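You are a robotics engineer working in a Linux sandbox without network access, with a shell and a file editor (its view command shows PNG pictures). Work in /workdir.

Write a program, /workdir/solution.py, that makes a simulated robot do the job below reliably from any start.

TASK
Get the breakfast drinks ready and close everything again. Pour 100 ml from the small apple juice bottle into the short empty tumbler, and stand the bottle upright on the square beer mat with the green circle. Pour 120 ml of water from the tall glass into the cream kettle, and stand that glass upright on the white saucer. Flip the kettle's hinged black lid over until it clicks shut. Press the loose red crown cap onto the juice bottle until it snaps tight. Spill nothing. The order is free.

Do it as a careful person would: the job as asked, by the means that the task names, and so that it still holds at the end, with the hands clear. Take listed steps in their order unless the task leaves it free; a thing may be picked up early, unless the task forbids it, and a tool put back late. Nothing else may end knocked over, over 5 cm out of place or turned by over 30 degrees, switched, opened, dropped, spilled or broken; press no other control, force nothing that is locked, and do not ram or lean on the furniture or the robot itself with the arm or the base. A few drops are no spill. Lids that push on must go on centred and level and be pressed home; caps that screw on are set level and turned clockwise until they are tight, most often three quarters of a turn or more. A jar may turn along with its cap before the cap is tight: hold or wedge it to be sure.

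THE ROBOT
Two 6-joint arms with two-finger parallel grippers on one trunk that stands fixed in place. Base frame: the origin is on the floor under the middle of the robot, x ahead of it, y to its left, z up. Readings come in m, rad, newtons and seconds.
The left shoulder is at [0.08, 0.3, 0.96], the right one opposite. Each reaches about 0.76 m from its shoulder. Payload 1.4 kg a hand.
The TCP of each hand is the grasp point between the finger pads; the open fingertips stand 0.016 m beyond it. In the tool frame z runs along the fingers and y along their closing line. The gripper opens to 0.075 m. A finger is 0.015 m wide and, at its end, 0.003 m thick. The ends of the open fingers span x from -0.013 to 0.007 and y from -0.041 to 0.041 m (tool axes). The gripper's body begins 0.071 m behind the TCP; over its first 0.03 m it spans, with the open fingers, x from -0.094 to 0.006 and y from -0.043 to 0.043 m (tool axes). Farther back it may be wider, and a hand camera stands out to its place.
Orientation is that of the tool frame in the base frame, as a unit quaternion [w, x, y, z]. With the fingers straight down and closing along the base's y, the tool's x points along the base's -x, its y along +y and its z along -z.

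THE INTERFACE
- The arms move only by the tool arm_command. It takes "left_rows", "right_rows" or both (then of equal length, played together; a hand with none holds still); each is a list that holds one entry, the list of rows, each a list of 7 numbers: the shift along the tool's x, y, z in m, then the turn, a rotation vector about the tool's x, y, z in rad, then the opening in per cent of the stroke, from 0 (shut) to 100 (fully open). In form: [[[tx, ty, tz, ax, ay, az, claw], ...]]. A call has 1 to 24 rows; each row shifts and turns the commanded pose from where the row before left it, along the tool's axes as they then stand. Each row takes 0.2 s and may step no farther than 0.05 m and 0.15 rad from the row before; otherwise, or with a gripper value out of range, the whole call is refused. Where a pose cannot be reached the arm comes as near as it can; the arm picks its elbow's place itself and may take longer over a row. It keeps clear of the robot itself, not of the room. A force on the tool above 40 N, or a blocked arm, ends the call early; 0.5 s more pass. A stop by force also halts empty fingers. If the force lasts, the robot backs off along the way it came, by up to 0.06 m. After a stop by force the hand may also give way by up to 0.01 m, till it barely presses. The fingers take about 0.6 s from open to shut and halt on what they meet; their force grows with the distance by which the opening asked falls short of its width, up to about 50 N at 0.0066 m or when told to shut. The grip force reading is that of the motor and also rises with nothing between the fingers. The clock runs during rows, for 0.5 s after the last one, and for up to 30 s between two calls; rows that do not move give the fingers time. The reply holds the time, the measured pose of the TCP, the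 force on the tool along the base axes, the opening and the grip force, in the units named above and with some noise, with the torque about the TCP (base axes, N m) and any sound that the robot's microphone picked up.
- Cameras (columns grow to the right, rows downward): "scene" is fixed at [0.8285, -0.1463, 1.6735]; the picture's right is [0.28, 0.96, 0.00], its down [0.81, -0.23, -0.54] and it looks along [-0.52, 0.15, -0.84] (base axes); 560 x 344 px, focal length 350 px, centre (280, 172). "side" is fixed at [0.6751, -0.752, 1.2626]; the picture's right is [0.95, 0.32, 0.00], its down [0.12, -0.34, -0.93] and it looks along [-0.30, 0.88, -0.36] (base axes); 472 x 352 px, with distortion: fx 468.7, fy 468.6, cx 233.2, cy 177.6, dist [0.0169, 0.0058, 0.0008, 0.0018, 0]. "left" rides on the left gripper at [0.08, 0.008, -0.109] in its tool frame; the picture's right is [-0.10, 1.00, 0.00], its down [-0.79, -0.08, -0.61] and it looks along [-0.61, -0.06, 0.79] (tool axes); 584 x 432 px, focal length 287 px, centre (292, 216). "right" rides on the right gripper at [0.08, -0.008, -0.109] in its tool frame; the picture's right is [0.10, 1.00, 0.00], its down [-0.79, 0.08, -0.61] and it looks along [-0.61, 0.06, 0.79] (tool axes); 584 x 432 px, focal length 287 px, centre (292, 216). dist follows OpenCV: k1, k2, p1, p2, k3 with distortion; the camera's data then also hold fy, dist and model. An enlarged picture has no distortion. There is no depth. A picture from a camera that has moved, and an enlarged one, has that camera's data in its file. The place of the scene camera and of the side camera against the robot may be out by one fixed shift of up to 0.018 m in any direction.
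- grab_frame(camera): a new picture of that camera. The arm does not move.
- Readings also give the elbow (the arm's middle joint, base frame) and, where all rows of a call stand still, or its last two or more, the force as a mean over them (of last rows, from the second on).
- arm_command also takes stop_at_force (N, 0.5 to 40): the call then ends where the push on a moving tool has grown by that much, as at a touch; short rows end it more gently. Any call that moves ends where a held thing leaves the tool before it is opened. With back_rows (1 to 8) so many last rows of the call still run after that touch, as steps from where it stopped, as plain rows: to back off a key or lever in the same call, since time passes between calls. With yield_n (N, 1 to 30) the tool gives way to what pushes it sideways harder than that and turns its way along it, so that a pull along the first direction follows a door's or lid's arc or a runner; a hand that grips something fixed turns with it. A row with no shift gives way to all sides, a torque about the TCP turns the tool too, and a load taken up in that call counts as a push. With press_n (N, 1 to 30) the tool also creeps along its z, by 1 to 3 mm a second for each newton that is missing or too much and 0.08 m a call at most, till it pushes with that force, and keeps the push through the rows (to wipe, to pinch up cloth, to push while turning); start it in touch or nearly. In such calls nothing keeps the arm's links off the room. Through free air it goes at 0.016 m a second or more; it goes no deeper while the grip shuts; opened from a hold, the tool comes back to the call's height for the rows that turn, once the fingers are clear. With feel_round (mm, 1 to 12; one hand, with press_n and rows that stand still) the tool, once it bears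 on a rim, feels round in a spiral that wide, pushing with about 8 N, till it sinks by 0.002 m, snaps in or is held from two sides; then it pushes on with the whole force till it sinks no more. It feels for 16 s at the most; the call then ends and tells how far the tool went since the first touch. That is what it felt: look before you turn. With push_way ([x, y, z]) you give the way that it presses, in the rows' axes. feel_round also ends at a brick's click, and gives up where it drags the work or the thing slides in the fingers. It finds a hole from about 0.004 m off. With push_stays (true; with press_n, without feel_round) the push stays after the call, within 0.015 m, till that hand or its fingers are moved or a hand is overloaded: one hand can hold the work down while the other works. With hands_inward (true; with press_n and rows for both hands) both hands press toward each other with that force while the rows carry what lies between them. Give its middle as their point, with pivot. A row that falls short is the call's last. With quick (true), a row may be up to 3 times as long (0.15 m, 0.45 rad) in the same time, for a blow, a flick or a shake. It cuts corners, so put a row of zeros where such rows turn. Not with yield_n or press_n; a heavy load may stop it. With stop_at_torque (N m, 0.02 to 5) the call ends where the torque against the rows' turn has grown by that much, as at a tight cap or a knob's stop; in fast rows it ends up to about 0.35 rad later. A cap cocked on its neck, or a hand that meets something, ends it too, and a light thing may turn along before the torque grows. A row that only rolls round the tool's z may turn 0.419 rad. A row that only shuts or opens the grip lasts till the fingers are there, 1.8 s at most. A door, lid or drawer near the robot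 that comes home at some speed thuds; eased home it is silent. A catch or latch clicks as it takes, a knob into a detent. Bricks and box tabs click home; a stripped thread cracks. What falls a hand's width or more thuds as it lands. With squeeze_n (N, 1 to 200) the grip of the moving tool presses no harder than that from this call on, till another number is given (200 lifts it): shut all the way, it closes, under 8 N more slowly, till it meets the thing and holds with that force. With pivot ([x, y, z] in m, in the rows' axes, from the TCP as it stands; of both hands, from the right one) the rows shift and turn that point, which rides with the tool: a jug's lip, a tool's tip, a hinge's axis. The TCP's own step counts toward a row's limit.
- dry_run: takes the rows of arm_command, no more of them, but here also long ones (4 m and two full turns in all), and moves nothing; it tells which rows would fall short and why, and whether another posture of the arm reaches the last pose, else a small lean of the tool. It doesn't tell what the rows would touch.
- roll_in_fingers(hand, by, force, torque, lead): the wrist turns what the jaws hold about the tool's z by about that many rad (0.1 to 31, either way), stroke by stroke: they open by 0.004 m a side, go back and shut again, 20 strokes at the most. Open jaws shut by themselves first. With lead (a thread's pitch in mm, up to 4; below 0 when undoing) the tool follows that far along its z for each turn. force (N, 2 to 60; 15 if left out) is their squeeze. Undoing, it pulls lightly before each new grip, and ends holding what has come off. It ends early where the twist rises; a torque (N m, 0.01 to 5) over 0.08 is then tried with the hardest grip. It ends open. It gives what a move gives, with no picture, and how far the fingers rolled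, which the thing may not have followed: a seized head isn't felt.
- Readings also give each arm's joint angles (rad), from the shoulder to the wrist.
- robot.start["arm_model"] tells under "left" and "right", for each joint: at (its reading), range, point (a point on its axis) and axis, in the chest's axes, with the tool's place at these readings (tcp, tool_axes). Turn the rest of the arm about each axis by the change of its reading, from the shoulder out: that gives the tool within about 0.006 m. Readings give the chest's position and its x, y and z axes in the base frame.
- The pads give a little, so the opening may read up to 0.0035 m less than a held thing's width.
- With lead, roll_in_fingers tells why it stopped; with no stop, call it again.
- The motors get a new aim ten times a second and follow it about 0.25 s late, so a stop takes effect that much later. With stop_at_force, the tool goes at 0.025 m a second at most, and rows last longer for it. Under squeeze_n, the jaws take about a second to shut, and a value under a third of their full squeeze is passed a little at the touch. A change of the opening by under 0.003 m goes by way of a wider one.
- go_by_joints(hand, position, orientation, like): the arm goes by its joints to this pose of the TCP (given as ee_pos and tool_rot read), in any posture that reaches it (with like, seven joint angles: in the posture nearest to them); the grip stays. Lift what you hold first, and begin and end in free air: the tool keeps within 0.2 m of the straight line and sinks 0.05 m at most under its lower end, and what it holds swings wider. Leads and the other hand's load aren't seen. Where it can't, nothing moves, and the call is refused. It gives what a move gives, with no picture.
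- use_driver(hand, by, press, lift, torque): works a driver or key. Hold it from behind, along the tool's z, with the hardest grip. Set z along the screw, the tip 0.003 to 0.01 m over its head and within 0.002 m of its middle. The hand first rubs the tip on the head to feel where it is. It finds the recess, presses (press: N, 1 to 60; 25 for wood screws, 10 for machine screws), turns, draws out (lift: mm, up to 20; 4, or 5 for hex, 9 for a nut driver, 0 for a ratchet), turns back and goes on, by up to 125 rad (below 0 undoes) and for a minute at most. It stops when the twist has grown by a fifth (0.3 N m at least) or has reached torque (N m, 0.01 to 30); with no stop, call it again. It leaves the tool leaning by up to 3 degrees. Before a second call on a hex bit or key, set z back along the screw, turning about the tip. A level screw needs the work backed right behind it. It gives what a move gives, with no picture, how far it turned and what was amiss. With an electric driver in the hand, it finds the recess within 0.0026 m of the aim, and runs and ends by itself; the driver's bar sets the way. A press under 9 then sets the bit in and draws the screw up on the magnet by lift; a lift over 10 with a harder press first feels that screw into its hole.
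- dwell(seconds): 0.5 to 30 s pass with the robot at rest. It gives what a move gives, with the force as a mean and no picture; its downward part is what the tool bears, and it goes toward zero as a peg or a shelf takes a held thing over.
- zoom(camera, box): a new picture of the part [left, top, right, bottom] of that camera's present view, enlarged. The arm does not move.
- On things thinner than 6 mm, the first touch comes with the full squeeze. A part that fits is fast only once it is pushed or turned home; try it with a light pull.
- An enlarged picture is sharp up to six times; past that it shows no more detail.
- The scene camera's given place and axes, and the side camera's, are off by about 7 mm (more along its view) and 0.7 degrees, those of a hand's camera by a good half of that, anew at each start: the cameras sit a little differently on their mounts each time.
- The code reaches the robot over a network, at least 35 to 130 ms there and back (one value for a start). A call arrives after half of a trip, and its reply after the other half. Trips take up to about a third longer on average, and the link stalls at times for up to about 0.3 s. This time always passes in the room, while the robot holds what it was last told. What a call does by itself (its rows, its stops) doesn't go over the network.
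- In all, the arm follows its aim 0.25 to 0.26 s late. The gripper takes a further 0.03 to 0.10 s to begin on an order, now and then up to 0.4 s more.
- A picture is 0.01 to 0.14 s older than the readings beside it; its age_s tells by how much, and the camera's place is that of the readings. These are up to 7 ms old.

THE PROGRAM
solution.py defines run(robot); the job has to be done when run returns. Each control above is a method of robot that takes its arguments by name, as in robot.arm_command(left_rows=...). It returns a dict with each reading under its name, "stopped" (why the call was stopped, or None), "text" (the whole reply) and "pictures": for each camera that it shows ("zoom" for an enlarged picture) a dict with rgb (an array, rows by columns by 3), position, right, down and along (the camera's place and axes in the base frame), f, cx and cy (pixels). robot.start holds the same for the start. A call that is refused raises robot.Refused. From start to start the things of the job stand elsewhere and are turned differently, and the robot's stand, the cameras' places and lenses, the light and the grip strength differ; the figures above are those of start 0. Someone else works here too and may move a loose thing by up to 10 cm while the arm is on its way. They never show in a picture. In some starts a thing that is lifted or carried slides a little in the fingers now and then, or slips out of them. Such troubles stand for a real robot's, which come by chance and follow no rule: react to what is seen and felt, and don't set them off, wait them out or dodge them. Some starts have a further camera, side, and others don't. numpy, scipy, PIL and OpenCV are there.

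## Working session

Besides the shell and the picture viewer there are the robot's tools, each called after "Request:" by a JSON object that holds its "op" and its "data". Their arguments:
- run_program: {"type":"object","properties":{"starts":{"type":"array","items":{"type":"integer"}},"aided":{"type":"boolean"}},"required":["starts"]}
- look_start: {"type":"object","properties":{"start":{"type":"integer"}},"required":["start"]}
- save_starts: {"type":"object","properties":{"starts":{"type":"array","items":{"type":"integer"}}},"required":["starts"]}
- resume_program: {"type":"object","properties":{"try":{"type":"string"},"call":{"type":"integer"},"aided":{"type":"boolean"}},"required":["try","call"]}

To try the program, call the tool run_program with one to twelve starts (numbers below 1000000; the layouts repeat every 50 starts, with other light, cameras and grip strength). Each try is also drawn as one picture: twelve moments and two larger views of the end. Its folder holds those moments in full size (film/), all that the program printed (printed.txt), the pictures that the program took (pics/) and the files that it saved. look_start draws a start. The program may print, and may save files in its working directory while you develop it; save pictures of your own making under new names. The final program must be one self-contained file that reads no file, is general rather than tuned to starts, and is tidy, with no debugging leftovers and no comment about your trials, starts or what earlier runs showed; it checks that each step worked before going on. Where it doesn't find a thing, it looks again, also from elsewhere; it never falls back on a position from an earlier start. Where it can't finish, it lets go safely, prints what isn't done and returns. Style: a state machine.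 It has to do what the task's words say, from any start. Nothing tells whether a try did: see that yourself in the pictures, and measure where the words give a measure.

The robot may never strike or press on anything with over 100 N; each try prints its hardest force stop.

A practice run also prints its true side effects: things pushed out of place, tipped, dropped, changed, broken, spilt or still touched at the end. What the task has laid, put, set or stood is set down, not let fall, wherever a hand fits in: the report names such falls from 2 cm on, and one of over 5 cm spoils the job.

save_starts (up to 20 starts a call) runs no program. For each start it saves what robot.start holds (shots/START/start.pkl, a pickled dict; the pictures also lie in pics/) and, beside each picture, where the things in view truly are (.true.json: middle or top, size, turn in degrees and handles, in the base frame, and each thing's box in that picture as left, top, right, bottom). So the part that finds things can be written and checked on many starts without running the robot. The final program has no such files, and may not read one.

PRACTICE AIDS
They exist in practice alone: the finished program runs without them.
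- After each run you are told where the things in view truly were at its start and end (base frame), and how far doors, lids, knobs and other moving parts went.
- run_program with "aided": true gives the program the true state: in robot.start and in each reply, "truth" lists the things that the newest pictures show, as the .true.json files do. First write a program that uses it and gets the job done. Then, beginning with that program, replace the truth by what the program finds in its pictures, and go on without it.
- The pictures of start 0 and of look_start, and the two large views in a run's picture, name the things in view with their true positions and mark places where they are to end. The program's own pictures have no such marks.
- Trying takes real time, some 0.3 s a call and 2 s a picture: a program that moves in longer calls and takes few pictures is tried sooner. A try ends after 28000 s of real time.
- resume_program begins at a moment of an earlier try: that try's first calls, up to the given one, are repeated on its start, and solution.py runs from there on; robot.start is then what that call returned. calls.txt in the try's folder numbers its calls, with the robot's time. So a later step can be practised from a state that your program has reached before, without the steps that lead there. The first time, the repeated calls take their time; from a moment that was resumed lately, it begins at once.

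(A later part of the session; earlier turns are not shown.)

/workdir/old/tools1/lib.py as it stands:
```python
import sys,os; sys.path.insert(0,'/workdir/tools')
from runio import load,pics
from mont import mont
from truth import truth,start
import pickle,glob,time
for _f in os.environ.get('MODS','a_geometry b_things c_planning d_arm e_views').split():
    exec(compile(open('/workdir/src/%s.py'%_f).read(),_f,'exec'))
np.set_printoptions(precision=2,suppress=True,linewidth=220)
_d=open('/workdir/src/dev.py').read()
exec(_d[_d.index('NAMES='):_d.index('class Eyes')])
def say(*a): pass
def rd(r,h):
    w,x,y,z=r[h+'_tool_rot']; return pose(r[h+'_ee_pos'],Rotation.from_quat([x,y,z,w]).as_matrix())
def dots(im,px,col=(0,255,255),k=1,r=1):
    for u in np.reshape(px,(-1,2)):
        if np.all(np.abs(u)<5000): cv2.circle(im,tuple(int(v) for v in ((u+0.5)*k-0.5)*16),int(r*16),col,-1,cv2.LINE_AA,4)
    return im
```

Request:
{"op": "run_program", "data": {"starts": [101,119,123,126,132,103,105,118,124,127,129,131]}}

```text
start 101: the program ran to its end; ended at 410 s after 317 calls; force stops 0; side effects: none; picture: runs/048_start101/film.png
truly, at the start (base frame, m): apple juice bottle middle [0.444, 0.188, 0.841], turned -75.0 degrees; whisky tumbler middle [0.571, 0.162, 0.79], turned 123.0 degrees; beer mat middle [0.416, 0.303, 0.747], turned -80.0 degrees; highball glass middle [0.545, 0.047, 0.821], turned -138.0 degrees; kettle middle [0.553, -0.143, 0.844], turned 23.0 degrees; left saucer middle [0.281, -0.187, 0.753], turned -2.0 degrees; kettle lid middle [0.573, -0.134, 1.002], turned to 81.8 degrees (shut 0.0, open 82.0); crown cap middle [0.3, 0.11, 0.75], turned 90.0 degrees; kettle switch middle [0.613, -0.222, 0.768], turned to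 0.0 degrees (shut 0.0, open 14.0); table menu middle [0.77, 0.19, 0.816], turned -90.0 degrees
truly, at the end (base frame, m): apple juice bottle middle [0.413, 0.307, 0.843], turned -69.0 degrees; whisky tumbler middle [0.571, 0.162, 0.79], turned 123.0 degrees; beer mat middle [0.416, 0.303, 0.747], turned -80.0 degrees; highball glass middle [0.282, -0.19, 0.827], turned 161.0 degrees; kettle middle [0.553, -0.143, 0.844], turned 23.0 degrees; left saucer middle [0.281, -0.187, 0.753], turned -2.0 degrees; kettle lid middle [0.527, -0.153, 0.945], turned to -0.0 degrees (shut 0.0, open 82.0); crown cap middle [0.413, 0.307, 0.938], turned 134.0 degrees
truly, parts that move: kettle lid turns from 0 (shut) to 82 (open) degrees: 81.8 at the start, -0 to 81.8 on the way, -0 at the end; kettle switch turns from 0 (shut) to 14 (open) degrees: 0 at the start, 0 to 0 on the way, 0 at the end
All done.
Poured 100 ml of 100 ml into the tumbler.
Poured 118 ml of 120 ml into the kettle.

start 119: the program ran to its end; ended at 428 s after 338 calls; force stops 0; side effects: none; picture: runs/048_start119/film.png
truly, at the start (base frame, m): apple juice bottle middle [0.476, 0.159, 0.841], turned 57.0 degrees; whisky tumbler middle [0.538, 0.264, 0.79], turned -92.0 degrees; beer mat middle [0.275, 0.204, 0.747], turned -55.0 degrees; highball glass middle [0.312, -0.047, 0.821], turned 142.0 degrees; kettle middle [0.563, -0.166, 0.844], turned -14.0 degrees; left saucer middle [0.281, -0.238, 0.753], turned 167.0 degrees; kettle lid middle [0.584, -0.171, 1.002], turned to 81.8 degrees (shut 0.0, open 82.0); kettle switch middle [0.563, -0.266, 0.768], turned to 0.0 degrees (shut 0.0, open 14.0); crown cap middle [0.3, 0.06, 0.75], turned 90.0 degrees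; table menu middle [0.77, 0.14, 0.816], turned -90.0 degrees
truly, at the end (base frame, m): apple juice bottle middle [0.274, 0.206, 0.843], turned 83.0 degrees; whisky tumbler middle [0.538, 0.264, 0.79], turned -92.0 degrees; beer mat middle [0.275, 0.204, 0.747], turned -55.0 degrees; highball glass middle [0.284, -0.243, 0.828], turned 123.0 degrees; kettle middle [0.563, -0.166, 0.844], turned -14.0 degrees; left saucer middle [0.281, -0.238, 0.753], turned 167.0 degrees; kettle lid middle [0.535, -0.159, 0.945], turned to -0.0 degrees (shut 0.0, open 82.0); crown cap middle [0.274, 0.206, 0.938], turned 108.0 degrees
truly, parts that move: kettle lid turns from 0 (shut) to 82 (open) degrees: 81.8 at the start, -0 to 81.8 on the way, -0 at the end; kettle switch turns from 0 (shut) to 14 (open) degrees: 0 at the start, 0 to 0 on the way, 0 at the end
Trouble with the glass: the glass slipped in the fingers
All done.
Poured 99 ml of 100 ml into the tumbler.
Poured 117 ml of 120 ml into the kettle.

start 123: the program ran to its end; ended at 433 s after 318 calls; force stops 0; side effects: none; picture: runs/048_start123/film.png
truly, at the start (base frame, m): apple juice bottle middle [0.568, 0.011, 0.841], turned -124.0 degrees; whisky tumbler middle [0.512, 0.139, 0.79], turned 32.0 degrees; beer mat middle [0.34, 0.195, 0.747], turned 145.0 degrees; highball glass middle [0.448, -0.011, 0.821], turned -50.0 degrees; kettle middle [0.589, -0.194, 0.844], turned 171.0 degrees; left saucer middle [0.334, -0.168, 0.753], turned -100.0 degrees; kettle lid middle [0.567, -0.191, 1.002], turned to 81.8 degrees (shut 0.0, open 82.0); crown cap middle [0.35, 0.06, 0.75], turned 90.0 degrees; kettle switch middle [0.58, -0.095, 0.768], turned to 0.0 degrees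 (shut 0.0, open 14.0)
truly, at the end (base frame, m): apple juice bottle middle [0.341, 0.198, 0.843], turned -94.0 degrees; whisky tumbler middle [0.512, 0.139, 0.79], turned 32.0 degrees; beer mat middle [0.34, 0.195, 0.747], turned 145.0 degrees; highball glass middle [0.335, -0.167, 0.827], turned -5.0 degrees; kettle middle [0.589, -0.194, 0.844], turned 171.0 degrees; left saucer middle [0.334, -0.168, 0.753], turned -100.0 degrees; kettle lid middle [0.617, -0.199, 0.945], turned to -0.0 degrees (shut 0.0, open 82.0); crown cap middle [0.341, 0.198, 0.938], turned 109.0 degrees
truly, parts that move: kettle lid turns from 0 (shut) to 82 (open) degrees: 81.8 at the start, -0 to 81.8 on the way, -0 at the end; kettle switch turns from 0 (shut) to 14 (open) degrees: 0 at the start, 0 to 0 on the way, 0 at the end
All done.
Poured 99 ml of 100 ml into the tumbler.
Poured 119 ml of 120 ml into the kettle.

start 126: the program ran to its end; ended at 412 s after 294 calls; force stops 0; side effects: none; picture: runs/048_start126/film.png
truly, at the start (base frame, m): apple juice bottle middle [0.446, 0.134, 0.841], turned 3.0 degrees; whisky tumbler middle [0.672, 0.265, 0.79], turned 84.0 degrees; beer mat middle [0.385, 0.263, 0.747], turned 76.0 degrees; highball glass middle [0.308, -0.049, 0.821], turned -128.0 degrees; kettle middle [0.538, -0.239, 0.844], turned 176.0 degrees; left saucer middle [0.288, -0.168, 0.753], turned 92.0 degrees; kettle lid middle [0.516, -0.237, 1.002], turned to 81.8 degrees (shut 0.0, open 82.0); kettle switch middle [0.521, -0.14, 0.768], turned to 0.0 degrees (shut 0.0, open 14.0); crown cap middle [0.3, 0.06, 0.75], turned 90.0 degrees; table menu middle [0.77, 0.14, 0.816], turned -90.0 degrees
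truly, at the end (base frame, m): apple juice bottle middle [0.385, 0.26, 0.843], turned -18.0 degrees; whisky tumbler middle [0.672, 0.265, 0.79], turned 84.0 degrees; beer mat middle [0.385, 0.263, 0.747], turned 75.0 degrees; highball glass middle [0.284, -0.164, 0.827], turned -117.0 degrees; kettle middle [0.538, -0.239, 0.844], turned 176.0 degrees; left saucer middle [0.288, -0.168, 0.753], turned 92.0 degrees; kettle lid middle [0.566, -0.241, 0.945], turned to -0.0 degrees (shut 0.0, open 82.0); crown cap middle [0.385, 0.26, 0.938], turned -61.0 degrees
truly, parts that move: kettle lid turns from 0 (shut) to 82 (open) degrees: 81.8 at the start, -0 to 81.8 on the way, -0 at the end; kettle switch turns from 0 (shut) to 14 (open) degrees: 0 at the start, 0 to 0 on the way, 0 at the end
All done.
Poured 97 ml of 100 ml into the tumbler.
Poured 120 ml of 120 ml into the kettle.

start 132: the program ran to its end; ended at 483 s after 354 calls; force stops 0; side effects: spilled 7 ml or g; something was spilt; picture: runs/048_start132/film.png
truly, at the start (base frame, m): apple juice bottle middle [0.622, -0.028, 0.841], turned -157.0 degrees; whisky tumbler middle [0.567, 0.254, 0.79], turned 147.0 degrees; beer mat middle [0.379, 0.164, 0.747], turned 97.0 degrees; highball glass middle [0.503, 0.076, 0.821], turned -108.0 degrees; kettle middle [0.593, -0.207, 0.844], turned -78.0 degrees; left saucer middle [0.38, -0.13, 0.753], turned -155.0 degrees; kettle lid middle [0.598, -0.228, 1.002], turned to 81.8 degrees (shut 0.0, open 82.0); kettle switch middle [0.503, -0.25, 0.768], turned to 0.0 degrees (shut 0.0, open 14.0); crown cap middle [0.35, 0.06, 0.75], turned 90.0 degrees
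truly, at the end (base frame, m): apple juice bottle middle [0.381, 0.163, 0.843], turned -144.0 degrees; whisky tumbler middle [0.567, 0.254, 0.79], turned 147.0 degrees; beer mat middle [0.379, 0.164, 0.747], turned 96.0 degrees; highball glass middle [0.377, -0.133, 0.827], turned -91.0 degrees; kettle middle [0.593, -0.207, 0.844], turned -78.0 degrees; left saucer middle [0.38, -0.13, 0.753], turned -155.0 degrees; kettle lid middle [0.587, -0.179, 0.945], turned to -0.0 degrees (shut 0.0, open 82.0); crown cap middle [0.381, 0.163, 0.938], turned 137.0 degrees
truly, parts that move: kettle lid turns from 0 (shut) to 82 (open) degrees: 81.8 at the start, -0 to 81.8 on the way, -0 at the end; kettle switch turns from 0 (shut) to 14 (open) degrees: 0 at the start, 0 to 0 on the way, 0 at the end
Trouble with the glass: the glass slipped in the fingers
Trouble with the glass: the glass slipped in the fingers
All done.
Poured 97 ml of 100 ml into the tumbler.
Poured 119 ml of 120 ml into the kettle.

start 103: the program ran to its end; ended at 457 s after 330 calls; force stops 0; side effects: none; picture: runs/048_start103/film.png
truly, at the start (base frame, m): apple juice bottle middle [0.581, 0.209, 0.841], turned -124.0 degrees; whisky tumbler middle [0.593, 0.385, 0.79], turned -1.0 degrees; beer mat middle [0.383, 0.319, 0.747], turned 109.0 degrees; highball glass middle [0.427, 0.112, 0.821], turned -32.0 degrees; kettle middle [0.544, -0.112, 0.844], turned -176.0 degrees; left saucer middle [0.316, -0.094, 0.753], turned 108.0 degrees; kettle lid middle [0.522, -0.114, 1.002], turned to 81.8 degrees (shut 0.0, open 82.0); crown cap middle [0.35, 0.16, 0.75], turned 90.0 degrees; kettle switch middle [0.514, -0.017, 0.768], turned to 0.0 degrees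 (shut 0.0, open 14.0); table menu middle [0.82, 0.24, 0.816], turned -90.0 degrees
truly, at the end (base frame, m): apple juice bottle middle [0.384, 0.322, 0.843], turned -79.0 degrees; whisky tumbler middle [0.593, 0.385, 0.79], turned -1.0 degrees; beer mat middle [0.383, 0.319, 0.747], turned 109.0 degrees; highball glass middle [0.313, -0.09, 0.827], turned 2.0 degrees; kettle middle [0.544, -0.112, 0.844], turned -176.0 degrees; left saucer middle [0.316, -0.094, 0.753], turned 108.0 degrees; kettle lid middle [0.572, -0.111, 0.945], turned to -0.0 degrees (shut 0.0, open 82.0); crown cap middle [0.384, 0.322, 0.938], turned -107.0 degrees
truly, parts that move: kettle lid turns from 0 (shut) to 82 (open) degrees: 81.8 at the start, -0 to 81.8 on the way, -0 at the end; kettle switch turns from 0 (shut) to 14 (open) degrees: 0 at the start, 0 to 0 on the way, 0 at the end
All done.
Poured 101 ml of 100 ml into the tumbler.
Poured 119 ml of 120 ml into the kettle.

start 105: the program ran to its end; ended at 367 s after 276 calls; force stops 0; side effects: none; picture: runs/048_start105/film.png
truly, at the start (base frame, m): apple juice bottle middle [0.667, 0.086, 0.841], turned 19.0 degrees; whisky tumbler middle [0.694, 0.211, 0.79], turned -106.0 degrees; beer mat middle [0.486, 0.241, 0.747], turned -104.0 degrees; highball glass middle [0.537, 0.128, 0.821], turned 74.0 degrees; kettle middle [0.621, -0.121, 0.844], turned 128.0 degrees; left saucer middle [0.322, -0.082, 0.753], turned 18.0 degrees; kettle lid middle [0.607, -0.104, 1.002], turned to 81.8 degrees (shut 0.0, open 82.0); crown cap middle [0.35, 0.11, 0.75], turned 90.0 degrees; kettle switch middle [0.683, -0.043, 0.768], turned to 0.0 degrees (shut 0.0, open 14.0); table menu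 middle [0.82, 0.19, 0.816], turned -90.0 degrees
truly, at the end (base frame, m): apple juice bottle middle [0.484, 0.239, 0.843], turned 28.0 degrees; whisky tumbler middle [0.694, 0.211, 0.79], turned -106.0 degrees; beer mat middle [0.486, 0.241, 0.747], turned -104.0 degrees; highball glass middle [0.318, -0.078, 0.827], turned 104.0 degrees; kettle middle [0.621, -0.121, 0.844], turned 128.0 degrees; left saucer middle [0.322, -0.082, 0.753], turned 18.0 degrees; kettle lid middle [0.637, -0.144, 0.945], turned to -0.0 degrees (shut 0.0, open 82.0); crown cap middle [0.484, 0.239, 0.938], turned 115.0 degrees
truly, parts that move: kettle lid turns from 0 (shut) to 82 (open) degrees: 81.8 at the start, -0 to 81.8 on the way, -0 at the end; kettle switch turns from 0 (shut) to 14 (open) degrees: 0 at the start, 0 to 0 on the way, 0 at the end
All done.
Poured 101 ml of 100 ml into the tumbler.
Poured 124 ml of 120 ml into the kettle.

start 118: the program ran to its end; ended at 593 s after 391 calls; force stops 0; side effects: none; picture: runs/048_start118/film.png
truly, at the start (base frame, m): apple juice bottle middle [0.711, 0.077, 0.841], turned -147.0 degrees; whisky tumbler middle [0.739, 0.274, 0.79], turned -124.0 degrees; beer mat middle [0.453, 0.306, 0.747], turned 37.0 degrees; highball glass middle [0.474, 0.08, 0.821], turned 174.0 degrees; kettle middle [0.629, -0.091, 0.844], turned -158.0 degrees; left saucer middle [0.369, -0.196, 0.753], turned -69.0 degrees; kettle lid middle [0.609, -0.099, 1.002], turned to 81.8 degrees (shut 0.0, open 82.0); crown cap middle [0.4, 0.11, 0.75], turned 90.0 degrees; kettle switch middle [0.571, -0.01, 0.768], turned to 0.0 degrees (shut 0.0, open 14.0)
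truly, at the end (base frame, m): apple juice bottle middle [0.452, 0.309, 0.843], turned -117.0 degrees; whisky tumbler middle [0.739, 0.274, 0.79], turned -124.0 degrees; beer mat middle [0.453, 0.306, 0.747], turned 37.0 degrees; highball glass middle [0.368, -0.194, 0.827], turned 110.0 degrees; kettle middle [0.629, -0.091, 0.844], turned -158.0 degrees; left saucer middle [0.369, -0.196, 0.753], turned -69.0 degrees; kettle lid middle [0.655, -0.081, 0.945], turned to -0.0 degrees (shut 0.0, open 82.0); crown cap middle [0.452, 0.309, 0.938], turned 120.0 degrees
truly, parts that move: kettle lid turns from 0 (shut) to 82 (open) degrees: 81.8 at the start, -0 to 81.8 on the way, -0 at the end; kettle switch turns from 0 (shut) to 14 (open) degrees: 0 at the start, 0 to 0 on the way, 0 at the end
Trouble with the survey: the level in the bottle is not to be seen
Trouble with the survey: the level in the bottle is not to be seen
All done.
Poured 101 ml of 100 ml into the tumbler.
Poured 122 ml of 120 ml into the kettle.

start 124: the program ran to its end; ended at 447 s after 343 calls; force stops 0; side effects: spilled 6 ml or g; something was spilt; picture: runs/048_start124/film.png
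truly, at the start (base frame, m): apple juice bottle middle [0.513, 0.165, 0.841], turned -83.0 degrees; whisky tumbler middle [0.469, 0.264, 0.79], turned -121.0 degrees; beer mat middle [0.321, 0.31, 0.747], turned 6.0 degrees; highball glass middle [0.389, 0.13, 0.821], turned -178.0 degrees; kettle middle [0.499, -0.134, 0.844], turned 41.0 degrees; left saucer middle [0.287, -0.221, 0.753], turned -87.0 degrees; kettle lid middle [0.515, -0.119, 1.002], turned to 81.8 degrees (shut 0.0, open 82.0); kettle switch middle [0.58, -0.191, 0.768], turned to 0.0 degrees (shut 0.0, open 14.0); crown cap middle [0.3, 0.11, 0.75], turned 90.0 degrees; table menu middle [0.77, 0.19, 0.816], turned -90.0 degrees
truly, at the end (base frame, m): apple juice bottle middle [0.322, 0.315, 0.843], turned -88.0 degrees; whisky tumbler middle [0.469, 0.264, 0.79], turned -121.0 degrees; beer mat middle [0.321, 0.31, 0.747], turned 6.0 degrees; highball glass middle [0.284, -0.228, 0.828], turned -178.0 degrees; kettle middle [0.499, -0.134, 0.844], turned 41.0 degrees; left saucer middle [0.287, -0.221, 0.753], turned -87.0 degrees; kettle lid middle [0.477, -0.152, 0.945], turned to -0.0 degrees (shut 0.0, open 82.0); crown cap middle [0.322, 0.315, 0.938], turned 134.0 degrees
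truly, parts that move: kettle lid turns from 0 (shut) to 82 (open) degrees: 81.8 at the start, -0 to 81.8 on the way, -0 at the end; kettle switch turns from 0 (shut) to 14 (open) degrees: 0 at the start, 0 to 0 on the way, 0 at the end
All done.
Poured 98 ml of 100 ml into the tumbler.
Poured 118 ml of 120 ml into the kettle.

start 127: the program ran to its end; ended at 369 s after 272 calls; force stops 0; side effects: none; picture: runs/048_start127/film.png
truly, at the start (base frame, m): apple juice bottle middle [0.431, 0.084, 0.841], turned -1.0 degrees; whisky tumbler middle [0.614, 0.213, 0.79], turned 117.0 degrees; beer mat middle [0.326, 0.209, 0.747], turned 7.0 degrees; highball glass middle [0.347, 0.027, 0.821], turned 11.0 degrees; kettle middle [0.576, -0.104, 0.844], turned 131.0 degrees; left saucer middle [0.323, -0.148, 0.753], turned -24.0 degrees; kettle lid middle [0.562, -0.088, 1.002], turned to 81.8 degrees (shut 0.0, open 82.0); crown cap middle [0.3, 0.11, 0.75], turned 90.0 degrees; kettle switch middle [0.634, -0.023, 0.768], turned to 0.0 degrees (shut 0.0, open 14.0); table menu middle [0.77, 0.19, 0.816], turned -90.0 degrees
truly, at the end (base frame, m): apple juice bottle middle [0.325, 0.205, 0.843], turned -32.0 degrees; whisky tumbler middle [0.614, 0.213, 0.79], turned 117.0 degrees; beer mat middle [0.326, 0.209, 0.747], turned 7.0 degrees; highball glass middle [0.321, -0.143, 0.827], turned 36.0 degrees; kettle middle [0.576, -0.104, 0.844], turned 131.0 degrees; left saucer middle [0.323, -0.148, 0.753], turned -24.0 degrees; kettle lid middle [0.594, -0.126, 0.945], turned to -0.0 degrees (shut 0.0, open 82.0); crown cap middle [0.325, 0.205, 0.938], turned 127.0 degrees
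truly, parts that move: kettle lid turns from 0 (shut) to 82 (open) degrees: 81.8 at the start, -0 to 81.8 on the way, -0 at the end; kettle switch turns from 0 (shut) to 14 (open) degrees: 0 at the start, 0 to 0 on the way, 0 at the end
All done.
Poured 99 ml of 100 ml into the tumbler.
Poured 124 ml of 120 ml into the kettle.

start 129: the program ran to its end; ended at 394 s after 292 calls; force stops 0; side effects: none; picture: runs/048_start129/film.png
truly, at the start (base frame, m): apple juice bottle middle [0.602, 0.188, 0.841], turned -169.0 degrees; whisky tumbler middle [0.553, 0.284, 0.79], turned 91.0 degrees; beer mat middle [0.402, 0.234, 0.747], turned 163.0 degrees; highball glass middle [0.62, -0.028, 0.821], turned -14.0 degrees; kettle middle [0.561, -0.178, 0.844], turned 176.0 degrees; left saucer middle [0.31, -0.232, 0.753], turned 84.0 degrees; kettle lid middle [0.539, -0.176, 1.002], turned to 81.8 degrees (shut 0.0, open 82.0); crown cap middle [0.35, 0.06, 0.75], turned 90.0 degrees; kettle switch middle [0.544, -0.079, 0.768], turned to 0.0 degrees (shut 0.0, open 14.0)
truly, at the end (base frame, m): apple juice bottle middle [0.402, 0.235, 0.843], turned -164.0 degrees; whisky tumbler middle [0.553, 0.284, 0.79], turned 91.0 degrees; beer mat middle [0.402, 0.234, 0.747], turned 163.0 degrees; highball glass middle [0.308, -0.228, 0.827], turned 60.0 degrees; kettle middle [0.561, -0.178, 0.844], turned 176.0 degrees; left saucer middle [0.31, -0.232, 0.753], turned 84.0 degrees; kettle lid middle [0.589, -0.18, 0.945], turned to -0.0 degrees (shut 0.0, open 82.0); crown cap middle [0.402, 0.235, 0.938], turned -126.0 degrees
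truly, parts that move: kettle lid turns from 0 (shut) to 82 (open) degrees: 81.8 at the start, -0 to 81.8 on the way, -0 at the end; kettle switch turns from 0 (shut) to 14 (open) degrees: 0 at the start, 0 to 0 on the way, 0 at the end
All done.
Poured 99 ml of 100 ml into the tumbler.
Poured 121 ml of 120 ml into the kettle.

start 131: the program ran to its end; ended at 391 s after 276 calls; force stops 0; side effects: none; picture: runs/048_start131/film.png
truly, at the start (base frame, m): apple juice bottle middle [0.681, 0.274, 0.841], turned -139.0 degrees; whisky tumbler middle [0.603, 0.381, 0.79], turned -20.0 degrees; beer mat middle [0.42, 0.377, 0.747], turned -69.0 degrees; highball glass middle [0.602, 0.08, 0.821], turned 147.0 degrees; kettle middle [0.485, -0.142, 0.844], turned -177.0 degrees; left saucer middle [0.383, 0.036, 0.753], turned -94.0 degrees; kettle lid middle [0.463, -0.144, 1.002], turned to 81.8 degrees (shut 0.0, open 82.0); crown cap middle [0.4, 0.16, 0.75], turned 90.0 degrees; kettle switch middle [0.455, -0.047, 0.768], turned to 0.0 degrees (shut 0.0, open 14.0)
truly, at the end (base frame, m): apple juice bottle middle [0.422, 0.378, 0.843], turned -149.0 degrees; whisky tumbler middle [0.603, 0.381, 0.79], turned -20.0 degrees; beer mat middle [0.42, 0.377, 0.747], turned -70.0 degrees; highball glass middle [0.381, 0.037, 0.827], turned -179.0 degrees; kettle middle [0.485, -0.142, 0.844], turned -177.0 degrees; left saucer middle [0.383, 0.036, 0.753], turned -94.0 degrees; kettle lid middle [0.513, -0.141, 0.945], turned to -0.0 degrees (shut 0.0, open 82.0); crown cap middle [0.422, 0.378, 0.938], turned 153.0 degrees
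truly, parts that move: kettle lid turns from 0 (shut) to 82 (open) degrees: 81.8 at the start, -0 to 81.8 on the way, -0 at the end; kettle switch turns from 0 (shut) to 14 (open) degrees: 0 at the start, 0 to 0 on the way, 0 at the end
All done.
Poured 101 ml of 100 ml into the tumbler.
Poured 122 ml of 120 ml into the kettle.
```

```bash
cd /workdir && for s in 132 124; do echo == $s; grep -E "plan|PULSE|POURED|grip |ready|CHECKED|TROUBLE|grasp|REPLY" runs/048_start$s/out.txt | grep -v "before ready" | cut -c1-130; done; cat /tmp/k2.py /tmp/t1.py /tmp/w2.py
```

```text
== 132
[48]    plan glass right [29.8] [4.9, 0.0, 109.1] pitch 10
[59]    grasp glass width 0.0589 tool err [-0.0, -0.4, 0.5]
[63] TROUBLE Trouble('the glass slipped in the fingers') 
[78]    plan glass right [29.8] [4.9, 0.0, 109.1] pitch 10
[88]    grasp glass width 0.0585 tool err [-0.3, 1.8, 0.4]
[91] TROUBLE Trouble('the glass slipped in the fingers') 
[106]    plan glass right [29.8] [4.9, 0.0, 109.1] pitch 10
[116]    grasp glass width 0.0589 tool err [-1.2, 1.0, 0.8]
[122]       grip glass  swing 0 slide 0 q 0.66 seen 0.91 err None
[125]    pour plan [29.0] way/turn [-106.   91.] [74.4, -9.3]
[133]    ready: tool err [-0.1, -0.5, 1.3] tilt miss 0.22 true err None
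[133]    PULSE glass start 54.0 peak 79.01 rows 23 error 0.00 expect 90.0 from 195.7
[136]       grip glass  swing -4 slide 0 q 0.49 seen 0.96 err None
[138]    POURED glass 93.7 (expected 90.9) error now 0.26
[141]    pour plan [27.0] way/turn [-124.   89.] [57.6, -1.4]
[152]    ready: tool err [-0.1, -0.3, 2.9] tilt miss 0.26 true err None
[152]    PULSE glass start 65.8 peak 82.08 rows 12 error 0.26 expect 26.2 from 102.0
[155]       grip glass  swing -4 slide 0 q 0.55 seen 0.95 err None
[157]    POURED glass 119.5 (expected 120.0) error now 0.23
[160]    stand plan [32.7]
[162]       grip glass  swing -4 slide 0 q 0.65 seen 0.91 err None
[184]    CHECKED glass 118.9283311116582 was 119.5
[188]    lid plan right [23.7, 46.7]
[195]    REPLY arm_command None ['heard: click']
[204]    plan bottle left [23.9] [4.7, 0.0, 80.2] pitch 21
[217]    grasp bottle width 0.0547 tool err [1.5, -0.6, -0.5]
[223]       grip bottle  swing 0 slide 0 q 0.65 seen 0.96 err None
[226]    pour plan [32.1] way/turn [102. -89.] [64.7, -2.7]
[234]    ready: tool err [0.5, 0.7, 1.3] tilt miss 0.03 true err None
[234]    PULSE bottle start 69.1 peak 88.50 rows 22 error 0.00 expect 72.0 from 219.9
[237]       grip bottle  swing -2 slide 0 q 0.58 seen 0.91 err None
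[242]    stand plan [18.1]
[244]       grip bottle  swing -2 slide 0 q 0.54 seen 0.92 err None
[251]    POURED bottle 74.0 (expected 71.4) error now 0.18
[254]    pour plan [32.1] way/turn [102. -89.] [64.7, -2.7]
[264]    ready: tool err [-0.1, 0.1, 0.7] tilt miss 0.01 true err None
[264]    PULSE bottle start 75.5 peak 90.59 rows 12 error 0.18 expect 26.0 from 145.8
[267]       grip bottle  swing -6 slide 0 q 0.51 seen 0.91 err None
[272]    stand plan [11.5]
[274]       grip bottle  swing -6 slide 0 q 0.54 seen 0.94 err None
[281]    POURED bottle 97.8 (expected 99.3) error now 0.10
[305]    CHECKED bottle 96.8373259841991 was 97.8
[310]    cap plan left [30.4] pitch 12
[319]    grasp cap width 0.0283 tool err [-3.6, -0.9, 2.2]
[320]       cap in hand  [2.6, -0.0, 0.0] q 0.86 grip [-5.7, 0.0, 17.3] err None
[325]       cap in hand  [0.0, 0.8, 0.2] q 0.91 grip [-5.8, 0.8, 17.1] err None
[341]    REPLY arm_command None ['heard: snap']
== 124
[51]    plan glass left [29.6] [4.9, 0.0, 109.1] pitch 10
[59]    grasp glass width 0.0595 tool err [1.9, 0.9, 1.5]
[65]       grip glass  swing 0 slide 0 q 0.67 seen 0.91 err None
[68]    pour plan [29.2] way/turn [ 65. -89.] [61.0, 19.5]
[71]    REPLY arm_command stopped in row 12 (left hand): the arm was blocked; the commanded pose is now the measured one ['stops s
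[72]    REPLY go_by_joints None ['stops so far: 1']
[74]    REPLY go_by_joints None ['stops so far: 1']
[75]    REPLY go_by_joints None ['stops so far: 1']
[76]    REPLY go_by_joints None ['stops so far: 1']
[77]    REPLY go_by_joints None ['stops so far: 1']
[77]    ready: tool err [0.1, 0.3, -0.7] tilt miss 0.46 true err None
[77]    PULSE glass start 54.0 peak 78.88 rows 23 error 0.00 expect 90.0 from 196.9
[78]    REPLY arm_command None ['stops so far: 1']
[79]    REPLY arm_command None ['stops so far: 1']
[80]       grip glass  swing 0 slide 0 q 0.27 seen 0.90 err None
[81]    REPLY dwell None ['stops so far: 1']
[85]    stand plan [34.8]
[86]    REPLY arm_command None ['stops so far: 1']
[87]       grip glass  swing 0 slide 0 q 0.48 seen 0.87 err None
[88]    REPLY dwell None ['stops so far: 1']
[90]    REPLY arm_command None ['stops so far: 1']
[92]    REPLY arm_command None ['stops so far: 1']
[92]    POURED glass 82.3 (expected 90.0) error now -0.71
[95]    pour plan [29.2] way/turn [ 65. -89.] [61.0, 19.5]
[96]    REPLY arm_command None ['stops so far: 1']
[98]    REPLY arm_command stopped in row 12 (left hand): the arm was blocked; the commanded pose is now the measured one ['stops s
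[99]    REPLY go_by_joints None ['stops so far: 2']
[101]    REPLY go_by_joints None ['stops so far: 2']
[102]    REPLY go_by_joints None ['stops so far: 2']
[103]    REPLY go_by_joints None ['stops so far: 2']
[104]    REPLY go_by_joints None ['stops so far: 2']
[105]    REPLY go_by_joints None ['stops so far: 2']
[106]    REPLY go_by_joints None ['stops so far: 2']
[107]    REPLY go_by_joints None ['stops so far: 2']
[107]    ready: tool err [-0.5, 0.4, 1.3] tilt miss 0.22 true err None
[107]    PULSE glass start 65.4 peak 82.92 rows 14 error -0.71 expect 37.7 from 114.7
[108]    REPLY arm_command None ['stops so far: 2']
[109]    REPLY arm_command None ['stops so far: 2']
[110]       grip glass  swing 0 slide 0 q 0.29 seen 0.90 err None
[111]    REPLY dwell None ['stops so far: 2']
[115]    stand plan [34.8]
[116]    REPLY arm_command None ['stops so far: 2']
[117]       grip glass  swing -2 slide 0 q 0.51 seen 0.87 err None
[118]    REPLY dwell None ['stops so far: 2']
[120]    REPLY arm_command None ['stops so far: 2']
[122]    REPLY arm_command None ['stops so far: 2']
[122]    POURED glass 119.0 (expected 120.0) error now -0.76
[124]    REPLY go_by_joints None ['stops so far: 2']
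[125]    REPLY go_by_joints None ['stops so far: 2']
[126]    REPLY go_by_joints None ['stops so far: 2']
[127]    REPLY go_by_joints None ['stops so far: 2']
[128]    REPLY go_by_joints None ['stops so far: 2']
[129]    REPLY go_by_joints None ['stops so far: 2']
[130]    REPLY go_by_joints None ['stops so far: 2']
[131]    REPLY arm_command None ['stops so far: 2']
[132]    REPLY go_by_joints None ['stops so far: 2']
[133]    REPLY arm_command None ['stops so far: 2']
[134]    REPLY arm_command None ['stops so far: 2']
[135]    REPLY arm_command None ['stops so far: 2']
[141]    REPLY arm_command None ['stops so far: 2']
[142]    REPLY arm_command None ['stops so far: 2']
[144]    REPLY arm_command None ['stops so far: 2']
[145]    REPLY arm_command None ['stops so far: 2']
[146]    REPLY arm_command None ['stops so far: 2']
[148]    REPLY arm_command None ['stops so far: 2']
[148]    CHECKED glass 117.84317866815714 was 119.0
[152]    lid plan left [45.6, 38.6]
[153]    REPLY arm_command None ['stops so far: 2']
[155]    REPLY arm_command None ['stops so far: 2']
[158]    REPLY arm_command None ['heard: click', 'stops so far: 2']
[159]    REPLY dwell None ['stops so far: 2']
[160]    REPLY arm_command None ['stops so far: 2']
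[161]    REPLY arm_command None ['stops so far: 2']
[162]    REPLY arm_command None ['stops so far: 2']
[167]    plan bottle right [24.3] [4.7, 0.0, 80.2] pitch 21
[168]    REPLY arm_command None ['stops so far: 2']
[170]    REPLY arm_command None ['stops so far: 2']
[171]    REPLY go_by_joints None ['stops so far: 2']
[174]    REPLY arm_command None ['stops so far: 2']
[175]    REPLY go_by_joints None ['stops so far: 2']
[176]    REPLY go_by_joints None ['stops so far: 2']
[177]    REPLY go_by_joints None ['stops so far: 2']
[180]    REPLY arm_command None ['stops so far: 2']
[181]    REPLY go_by_joints None ['stops so far: 2']
[182]    REPLY arm_command None ['stops so far: 2']
[182]    grasp bottle width 0.0536 tool err [-0.2, 0.6, 0.4]
[183]    REPLY go_by_joints None ['stops so far: 2']
[184]    REPLY go_by_joints None ['stops so far: 2']
[185]    REPLY go_by_joints None ['stops so far: 2']
[186]    REPLY go_by_joints None ['stops so far: 2']
[187]    REPLY go_by_joints None ['stops so far: 2']
[188]       grip bottle  swing 0 slide 0 q 0.72 seen 0.27 err None
[191]    pour plan [30.9] way/turn [-25.  89.] [64.4, 0.2]
[192]    REPLY arm_command None ['stops so far: 2']
[194]    REPLY arm_command None ['stops so far: 2']
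[196]    REPLY go_by_joints None ['stops so far: 2']
[197]    REPLY go_by_joints None ['stops so far: 2']
[198]    REPLY go_by_joints None ['stops so far: 2']
[199]    REPLY go_by_joints None ['stops so far: 2']
[199]    ready: tool err [-0.2, 0.1, 0.9] tilt miss -0.12 true err None
[199]    PULSE bottle start 69.2 peak 88.53 rows 22 error 0.00 expect 72.0 from 219.5
[200]    REPLY arm_command None ['stops so far: 2']
[201]    REPLY arm_command None ['stops so far: 2']
[202]       grip bottle  swing 0 slide 0 q 0.49 seen 0.44 err None
[203]    REPLY dwell None ['stops so far: 2']
[204]    POURED bottle 72.2 (expected 72.0) error now 0.01
[207]    pour plan [30.9] way/turn [-25.  89.] [64.4, 0.2]
[208]    REPLY arm_command stopped in row 1 (right hand): the arm was blocked; the commanded pose is now the measured one ['stops 
[209]    REPLY go_by_joints None ['stops so far: 3']
[211]    REPLY arm_command None ['stops so far: 3']
[213]    REPLY go_by_joints None ['stops so far: 3']
[214]    REPLY go_by_joints None ['stops so far: 3']
[215]    REPLY go_by_joints None ['stops so far: 3']
[216]    REPLY go_by_joints None ['stops so far: 3']
[217]    REPLY go_by_joints None ['stops so far: 3']
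[218]    REPLY go_by_joints None ['stops so far: 3']
[218]    ready: tool err [0.9, -0.1, 1.5] tilt miss -0.03 true err None
[218]    PULSE bottle start 75.6 peak 90.46 rows 13 error 0.01 expect 27.8 from 147.4
[219]    REPLY arm_command None ['stops so far: 3']
[220]    REPLY arm_command None ['stops so far: 3']
[221]       grip bottle  swing 0 slide 0 q 0.50 seen 0.44 err None
[222]    REPLY dwell None ['stops so far: 3']
[223]    POURED bottle 90.1 (expected 100.0) error now -0.47
[226]    pour plan [30.9] way/turn [-25.  89.] [64.4, 0.2]
[227]    REPLY arm_command None ['stops so far: 3']
[229]    REPLY arm_command None ['stops so far: 3']
[231]    REPLY go_by_joints None ['stops so far: 3']
[232]    REPLY go_by_joints None ['stops so far: 3']
[233]    REPLY go_by_joints None ['stops so far: 3']
[234]    REPLY go_by_joints None ['stops so far: 3']
[235]    REPLY go_by_joints None ['stops so far: 3']
[236]    REPLY go_by_joints None ['stops so far: 3']
[236]    ready: tool err [0.5, 0.2, 1.4] tilt miss -0.03 true err None
[236]    PULSE bottle start 77.4 peak 90.29 rows 10 error -0.47 expect 9.8 from 129.4
[237]    REPLY arm_command None ['stops so far: 3']
[238]    REPLY arm_command None ['stops so far: 3']
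[239]       grip bottle  swing -2 slide 0 q 0.55 seen 0.39 err None
[240]    REPLY dwell None ['stops so far: 3']
[241]    POURED bottle 97.8 (expected 100.0) error now -0.67
[244]    stand plan [24.5]
[245]    REPLY arm_command None ['stops so far: 3']
[246]       grip bottle  swing -2 slide 0 q 0.49 seen 0.54 err None
[248]    REPLY go_by_joints None ['stops so far: 3']
[249]    REPLY go_by_joints None ['stops so far: 3']
[250]    REPLY go_by_joints None ['stops so far: 3']
[251]    REPLY go_by_joints None ['stops so far: 3']
[252]    REPLY go_by_joints None ['stops so far: 3']
[253]    REPLY go_by_joints None ['stops so far: 3']
[254]    REPLY go_by_joints None ['stops so far: 3']
[255]    REPLY arm_command None ['stops so far: 3']
[256]    REPLY go_by_joints None ['stops so far: 3']
[257]    REPLY arm_command None ['stops so far: 3']
[258]    REPLY arm_command None ['stops so far: 3']
[259]    REPLY arm_command None ['stops so far: 3']
[265]    REPLY arm_command None ['stops so far: 3']
[267]    REPLY arm_command None ['stops so far: 3']
[268]    REPLY arm_command None ['stops so far: 3']
[269]    REPLY arm_command None ['stops so far: 3']
[271]    REPLY arm_command None ['stops so far: 3']
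[272]    REPLY arm_command None ['stops so far: 3']
[272]    CHECKED bottle 97.79575106628911 was 97.8
[277]    cap plan left [34.2] pitch 0
[278]    REPLY arm_command None ['stops so far: 3']
[279]    REPLY go_by_joints None ['stops so far: 3']
[282]    REPLY arm_command None ['stops so far: 3']
[283]    REPLY go_by_joints None ['stops so far: 3']
[284]    REPLY go_by_joints None ['stops so far: 3']
[288]    REPLY arm_command None ['stops so far: 3']
[289]    REPLY arm_command None ['stops so far: 3']
[289]    grasp cap width 0.0282 tool err [0.1, -0.7, 1.9]
[290]       cap in hand  [2.4, -1.8, 0.0] q 0.78 grip [-4.8, -1.8, 16.5] err None
[291]    REPLY arm_command None ['stops so far: 3']
[292]    REPLY arm_command None ['stops so far: 3']
[295]       cap in hand  [-0.0, -0.4, -1.2] q 0.82 grip [-4.8, -2.2, 17.7] err None
[296]    REPLY arm_command None ['stops so far: 3']
[298]    REPLY arm_command None ['stops so far: 3']
[300]    REPLY arm_command None ['stops so far: 3']
[301]    REPLY arm_command None ['stops so far: 3']
[302]    REPLY arm_command None ['stops so far: 3']
[303]    REPLY arm_command None ['stops so far: 3']
[304]    REPLY arm_command None ['stops so far: 3']
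[305]    REPLY arm_command None ['stops so far: 3']
[306]    REPLY arm_command None ['stops so far: 3']
[307]    REPLY arm_command None ['stops so far: 3']
[308]    REPLY arm_command None ['stops so far: 3']
[309]    REPLY arm_command None ['stops so far: 3']
[310]    REPLY arm_command None ['stops so far: 3']
[311]    REPLY arm_command None ['stops so far: 3']
[312]    REPLY arm_command None ['stops so far: 3']
[313]    REPLY arm_command None ['stops so far: 3']
[314]    REPLY arm_command None ['stops so far: 3']
[315]    REPLY arm_command None ['stops so far: 3']
[316]       cap in hand  [0.2, -0.0, -0.0] q 0.82 grip [-5.0, -2.2, 17.7] err None
[317]    REPLY arm_command None ['stops so far: 3']
[319]    REPLY arm_command None ['stops so far: 3']
[321]    REPLY arm_command None ['stops so far: 3']
[322]    REPLY arm_command None ['stops so far: 3']
[323]    REPLY arm_command None ['stops so far: 3']
[324]    REPLY arm_command None ['stops so far: 3']
[325]    REPLY arm_command None ['stops so far: 3']
[326]    REPLY arm_command None ['stops so far: 3']
[327]    REPLY arm_command None ['stops so far: 3']
[328]    REPLY arm_command None ['stops so far: 3']
[329]    REPLY arm_command None ['stops so far: 3']
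[330]    REPLY arm_command None ['heard: snap', 'stops so far: 3']
[331]    REPLY arm_command None ['stops so far: 3']
[332]    REPLY arm_command None ['stops so far: 3']
[333]    REPLY go_by_joints None ['stops so far: 3']
[334]    REPLY arm_command None ['stops so far: 3']
[335]    REPLY arm_command None ['stops so far: 3']
exec(open('/workdir/tools/lib.py').read())
from PIL import Image
import glob
ims=[]
for pat in sys.argv[1:]:
  for r in sorted(glob.glob('/workdir/runs/'+pat)):
    run=r.split('/')[-1]; L=open(r+'/out.txt').read().split('\n')
    pulses=[i for i,l in enumerate(L) if 'PULSE glass' in l]
    if not pulses: continue
    plan=[l for l in L[:pulses[0]] if 'pour plan' in l][-1]; last=int(L[pulses[-1]][1:L[pulses[-1]].index(']')])
    E=[e for e in dumps(run,'locate') if e['name']=='kettle' and e['call']>last]
    if not E: continue
    e=E[min(1,len(E)-1)]; v=e['views'][0]; im=cv2.resize(v.rgb[:,80:480],(380,327)); cv2.putText(im,'%s %s'%(run[4:],plan[plan.index('turn')+5:]),(5,20),0,0.5,(0,0,255),2); ims.append(im)
ims+=[ims[0]*0]*(-len(ims)%4)
Image.fromarray(np.vstack([np.hstack(ims[k:k+4]) for k in range(0,len(ims),4)])).save('/workdir/view/m.png')
exec(open('/workdir/tools/lib.py').read())
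from PIL import Image
import glob
ims=[]
for pat in sys.argv[1:]:
  for r in sorted(glob.glob('/workdir/runs/'+pat)):
    run=r.split('/')[-1]
    E=[e for e in dumps(run,'level') if e['name']=='tumbler']
    if not E: continue
    e=E[-1] if not run.startswith('026') else E[min(1,len(E)-1)]
    v=e['views'][0]; im=cv2.resize(v.rgb[:,100:460],(320,306)); cv2.putText(im,'%s %d'%(run,e['call']),(5,20),0,0.6,(0,0,255),2); ims.append(im)
ims+=[ims[0]*0]*(-len(ims)%5)
Image.fromarray(np.vstack([np.hstack(ims[k:k+5]) for k in range(0,len(ims),5)])).save('/workdir/view/m.png')
exec(open('/workdir/tools/lib.py').read())
from PIL import Image
run=sys.argv[1]; calls=list(map(int,sys.argv[2:]))
L=load(run); ims=[]
for c in calls:
    for k,p in L[c][2]['pictures'].items(): ims.append(Image.open(p['file']).convert('RGB').resize((430,430))); print(c,k,p['file'])
im=Image.new('RGB',(430*3,430*((len(ims)+2)//3)))
for i,f in enumerate(ims): im.paste(f,(i%3*430,i//3*430))
im.save('/workdir/view/m.png')
```

```bash
cd /workdir && sed -i 's/^        if extra or rep.get(.stopped.): say/        extra=[l for l in extra if not l.startswith("stops so far")]\n        if extra or rep.get("stopped"): say/' src/dev.py && OMP_NUM_THREADS=1 python3 /tmp/k2.py '048_*' && cp view/m.png view/m1.png && OMP_NUM_THREADS=1 python3 /tmp/t1.py '048_*'
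```

```text
(no output)
```

View /workdir/view/m1.png

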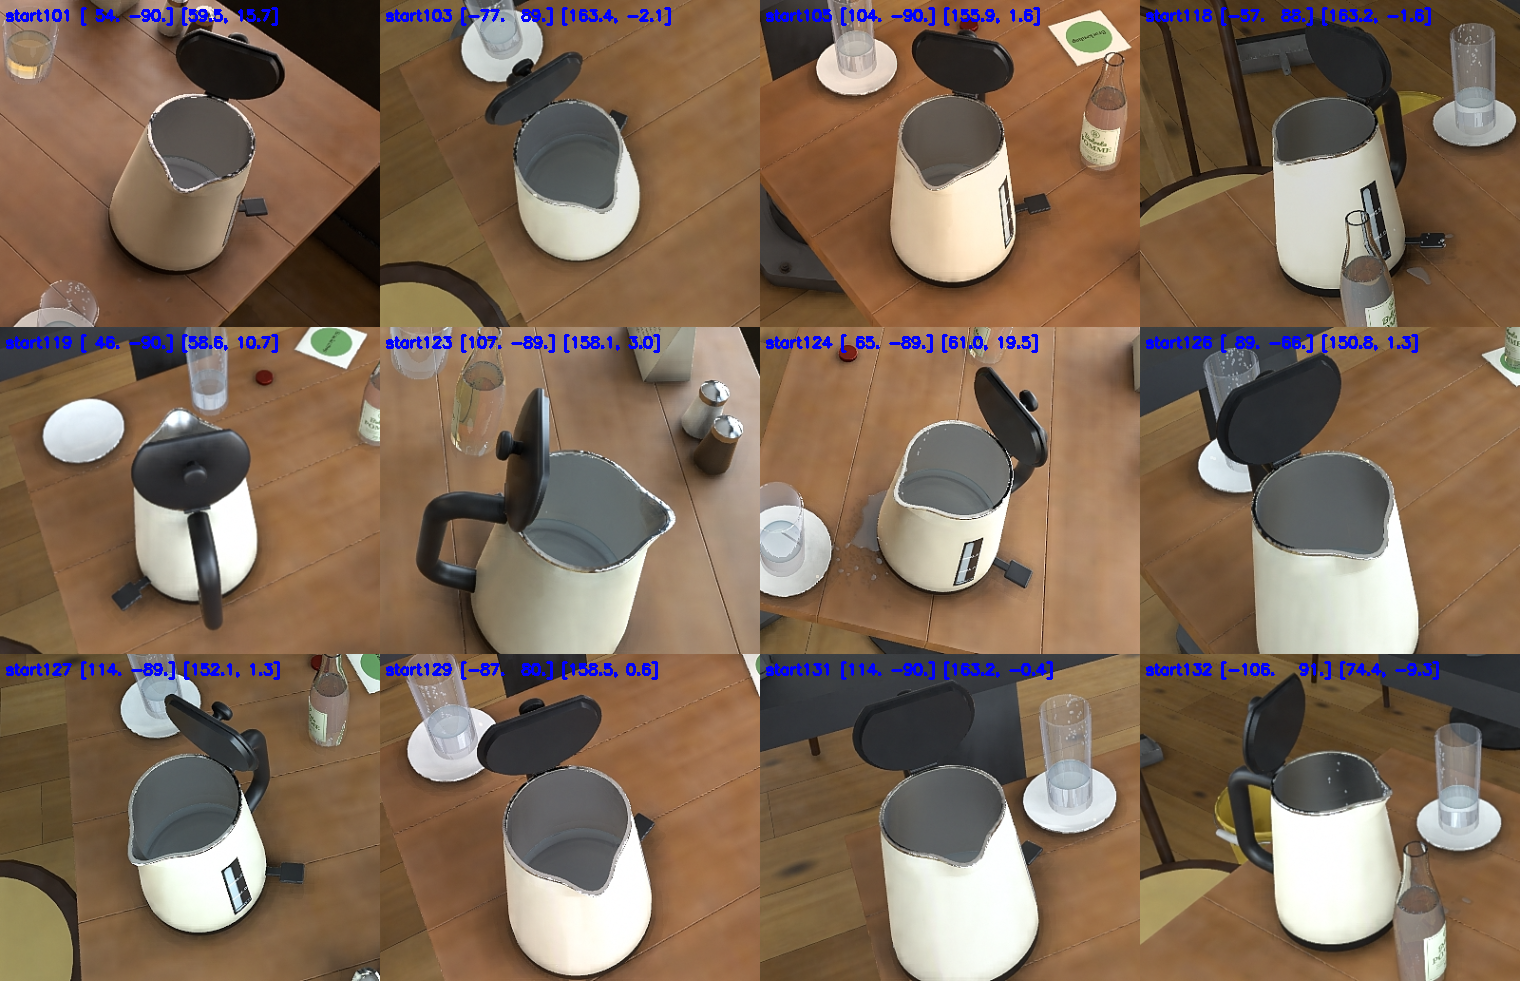

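View /workdir/view/m.png

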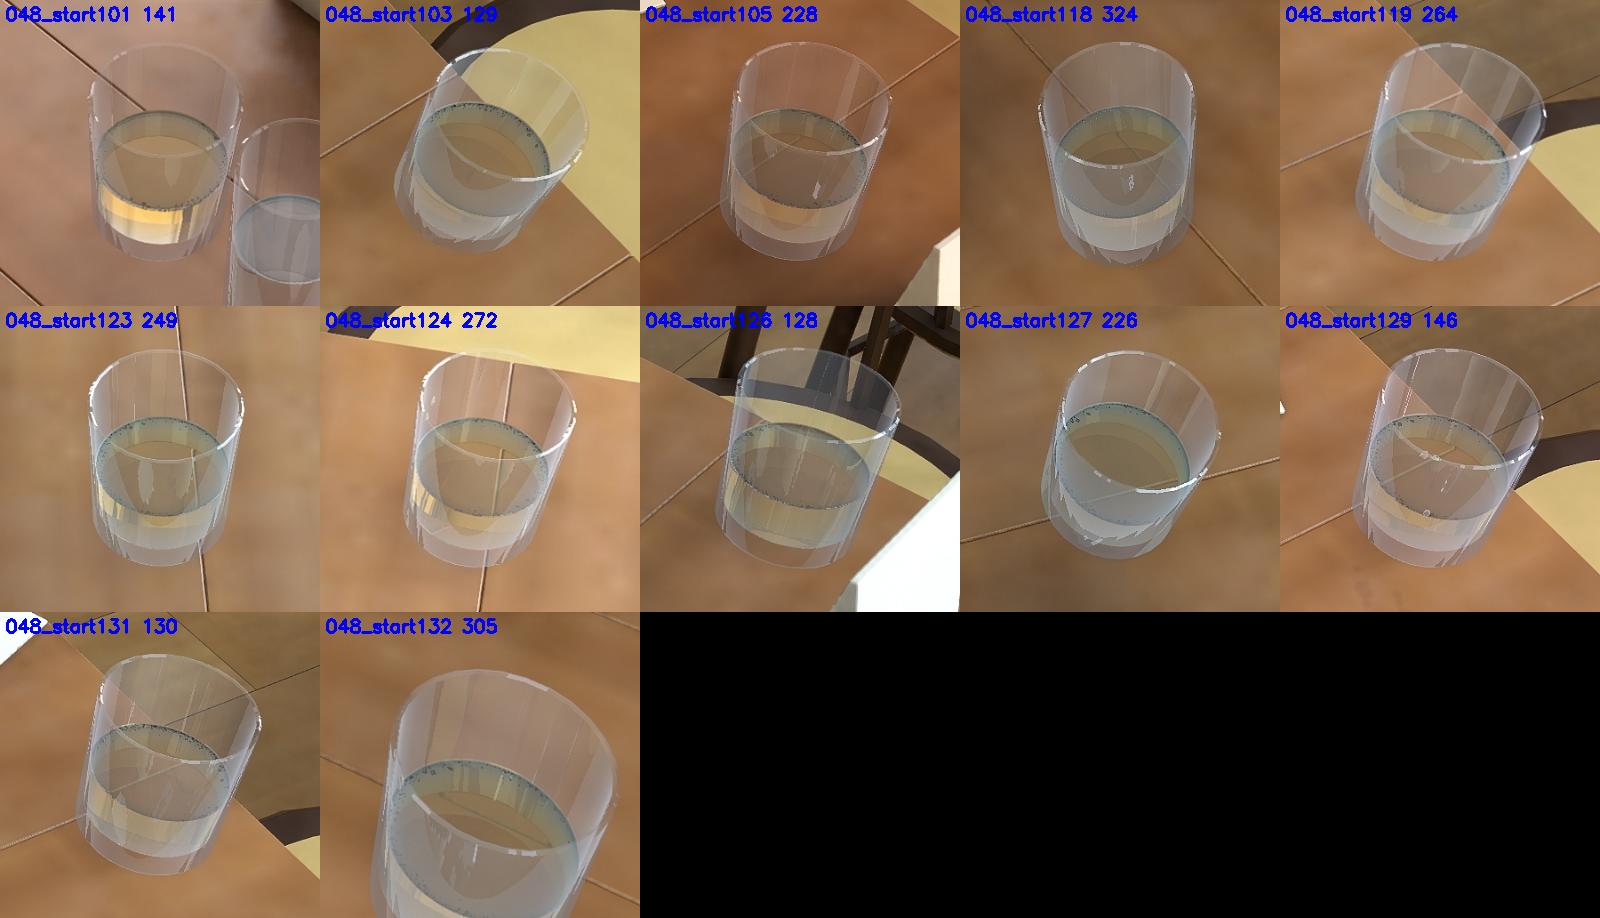

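```bash
cd /workdir && sed -n 70,84p runs/048_start124/calls.txt | cut -c1-150; OMP_NUM_THREADS=1 python3 /tmp/w2.py 048_start124 69 73 80 95 100 110 | tail -1
```

```text
70 123.5 s zoom
71 127.0 s arm_command
72 127.8 s go_by_joints
73 127.9 s zoom
74 128.8 s go_by_joints
75 129.6 s go_by_joints
76 130.4 s go_by_joints
77 131.2 s go_by_joints
78 136.6 s arm_command
79 139.5 s arm_command
80 139.6 s zoom
81 141.2 s dwell
82 141.2 s zoom
83 141.3 s zoom
84 141.4 s zoom
110 zoom /workdir/runs/048_start124/pics/131_zoom.png
```

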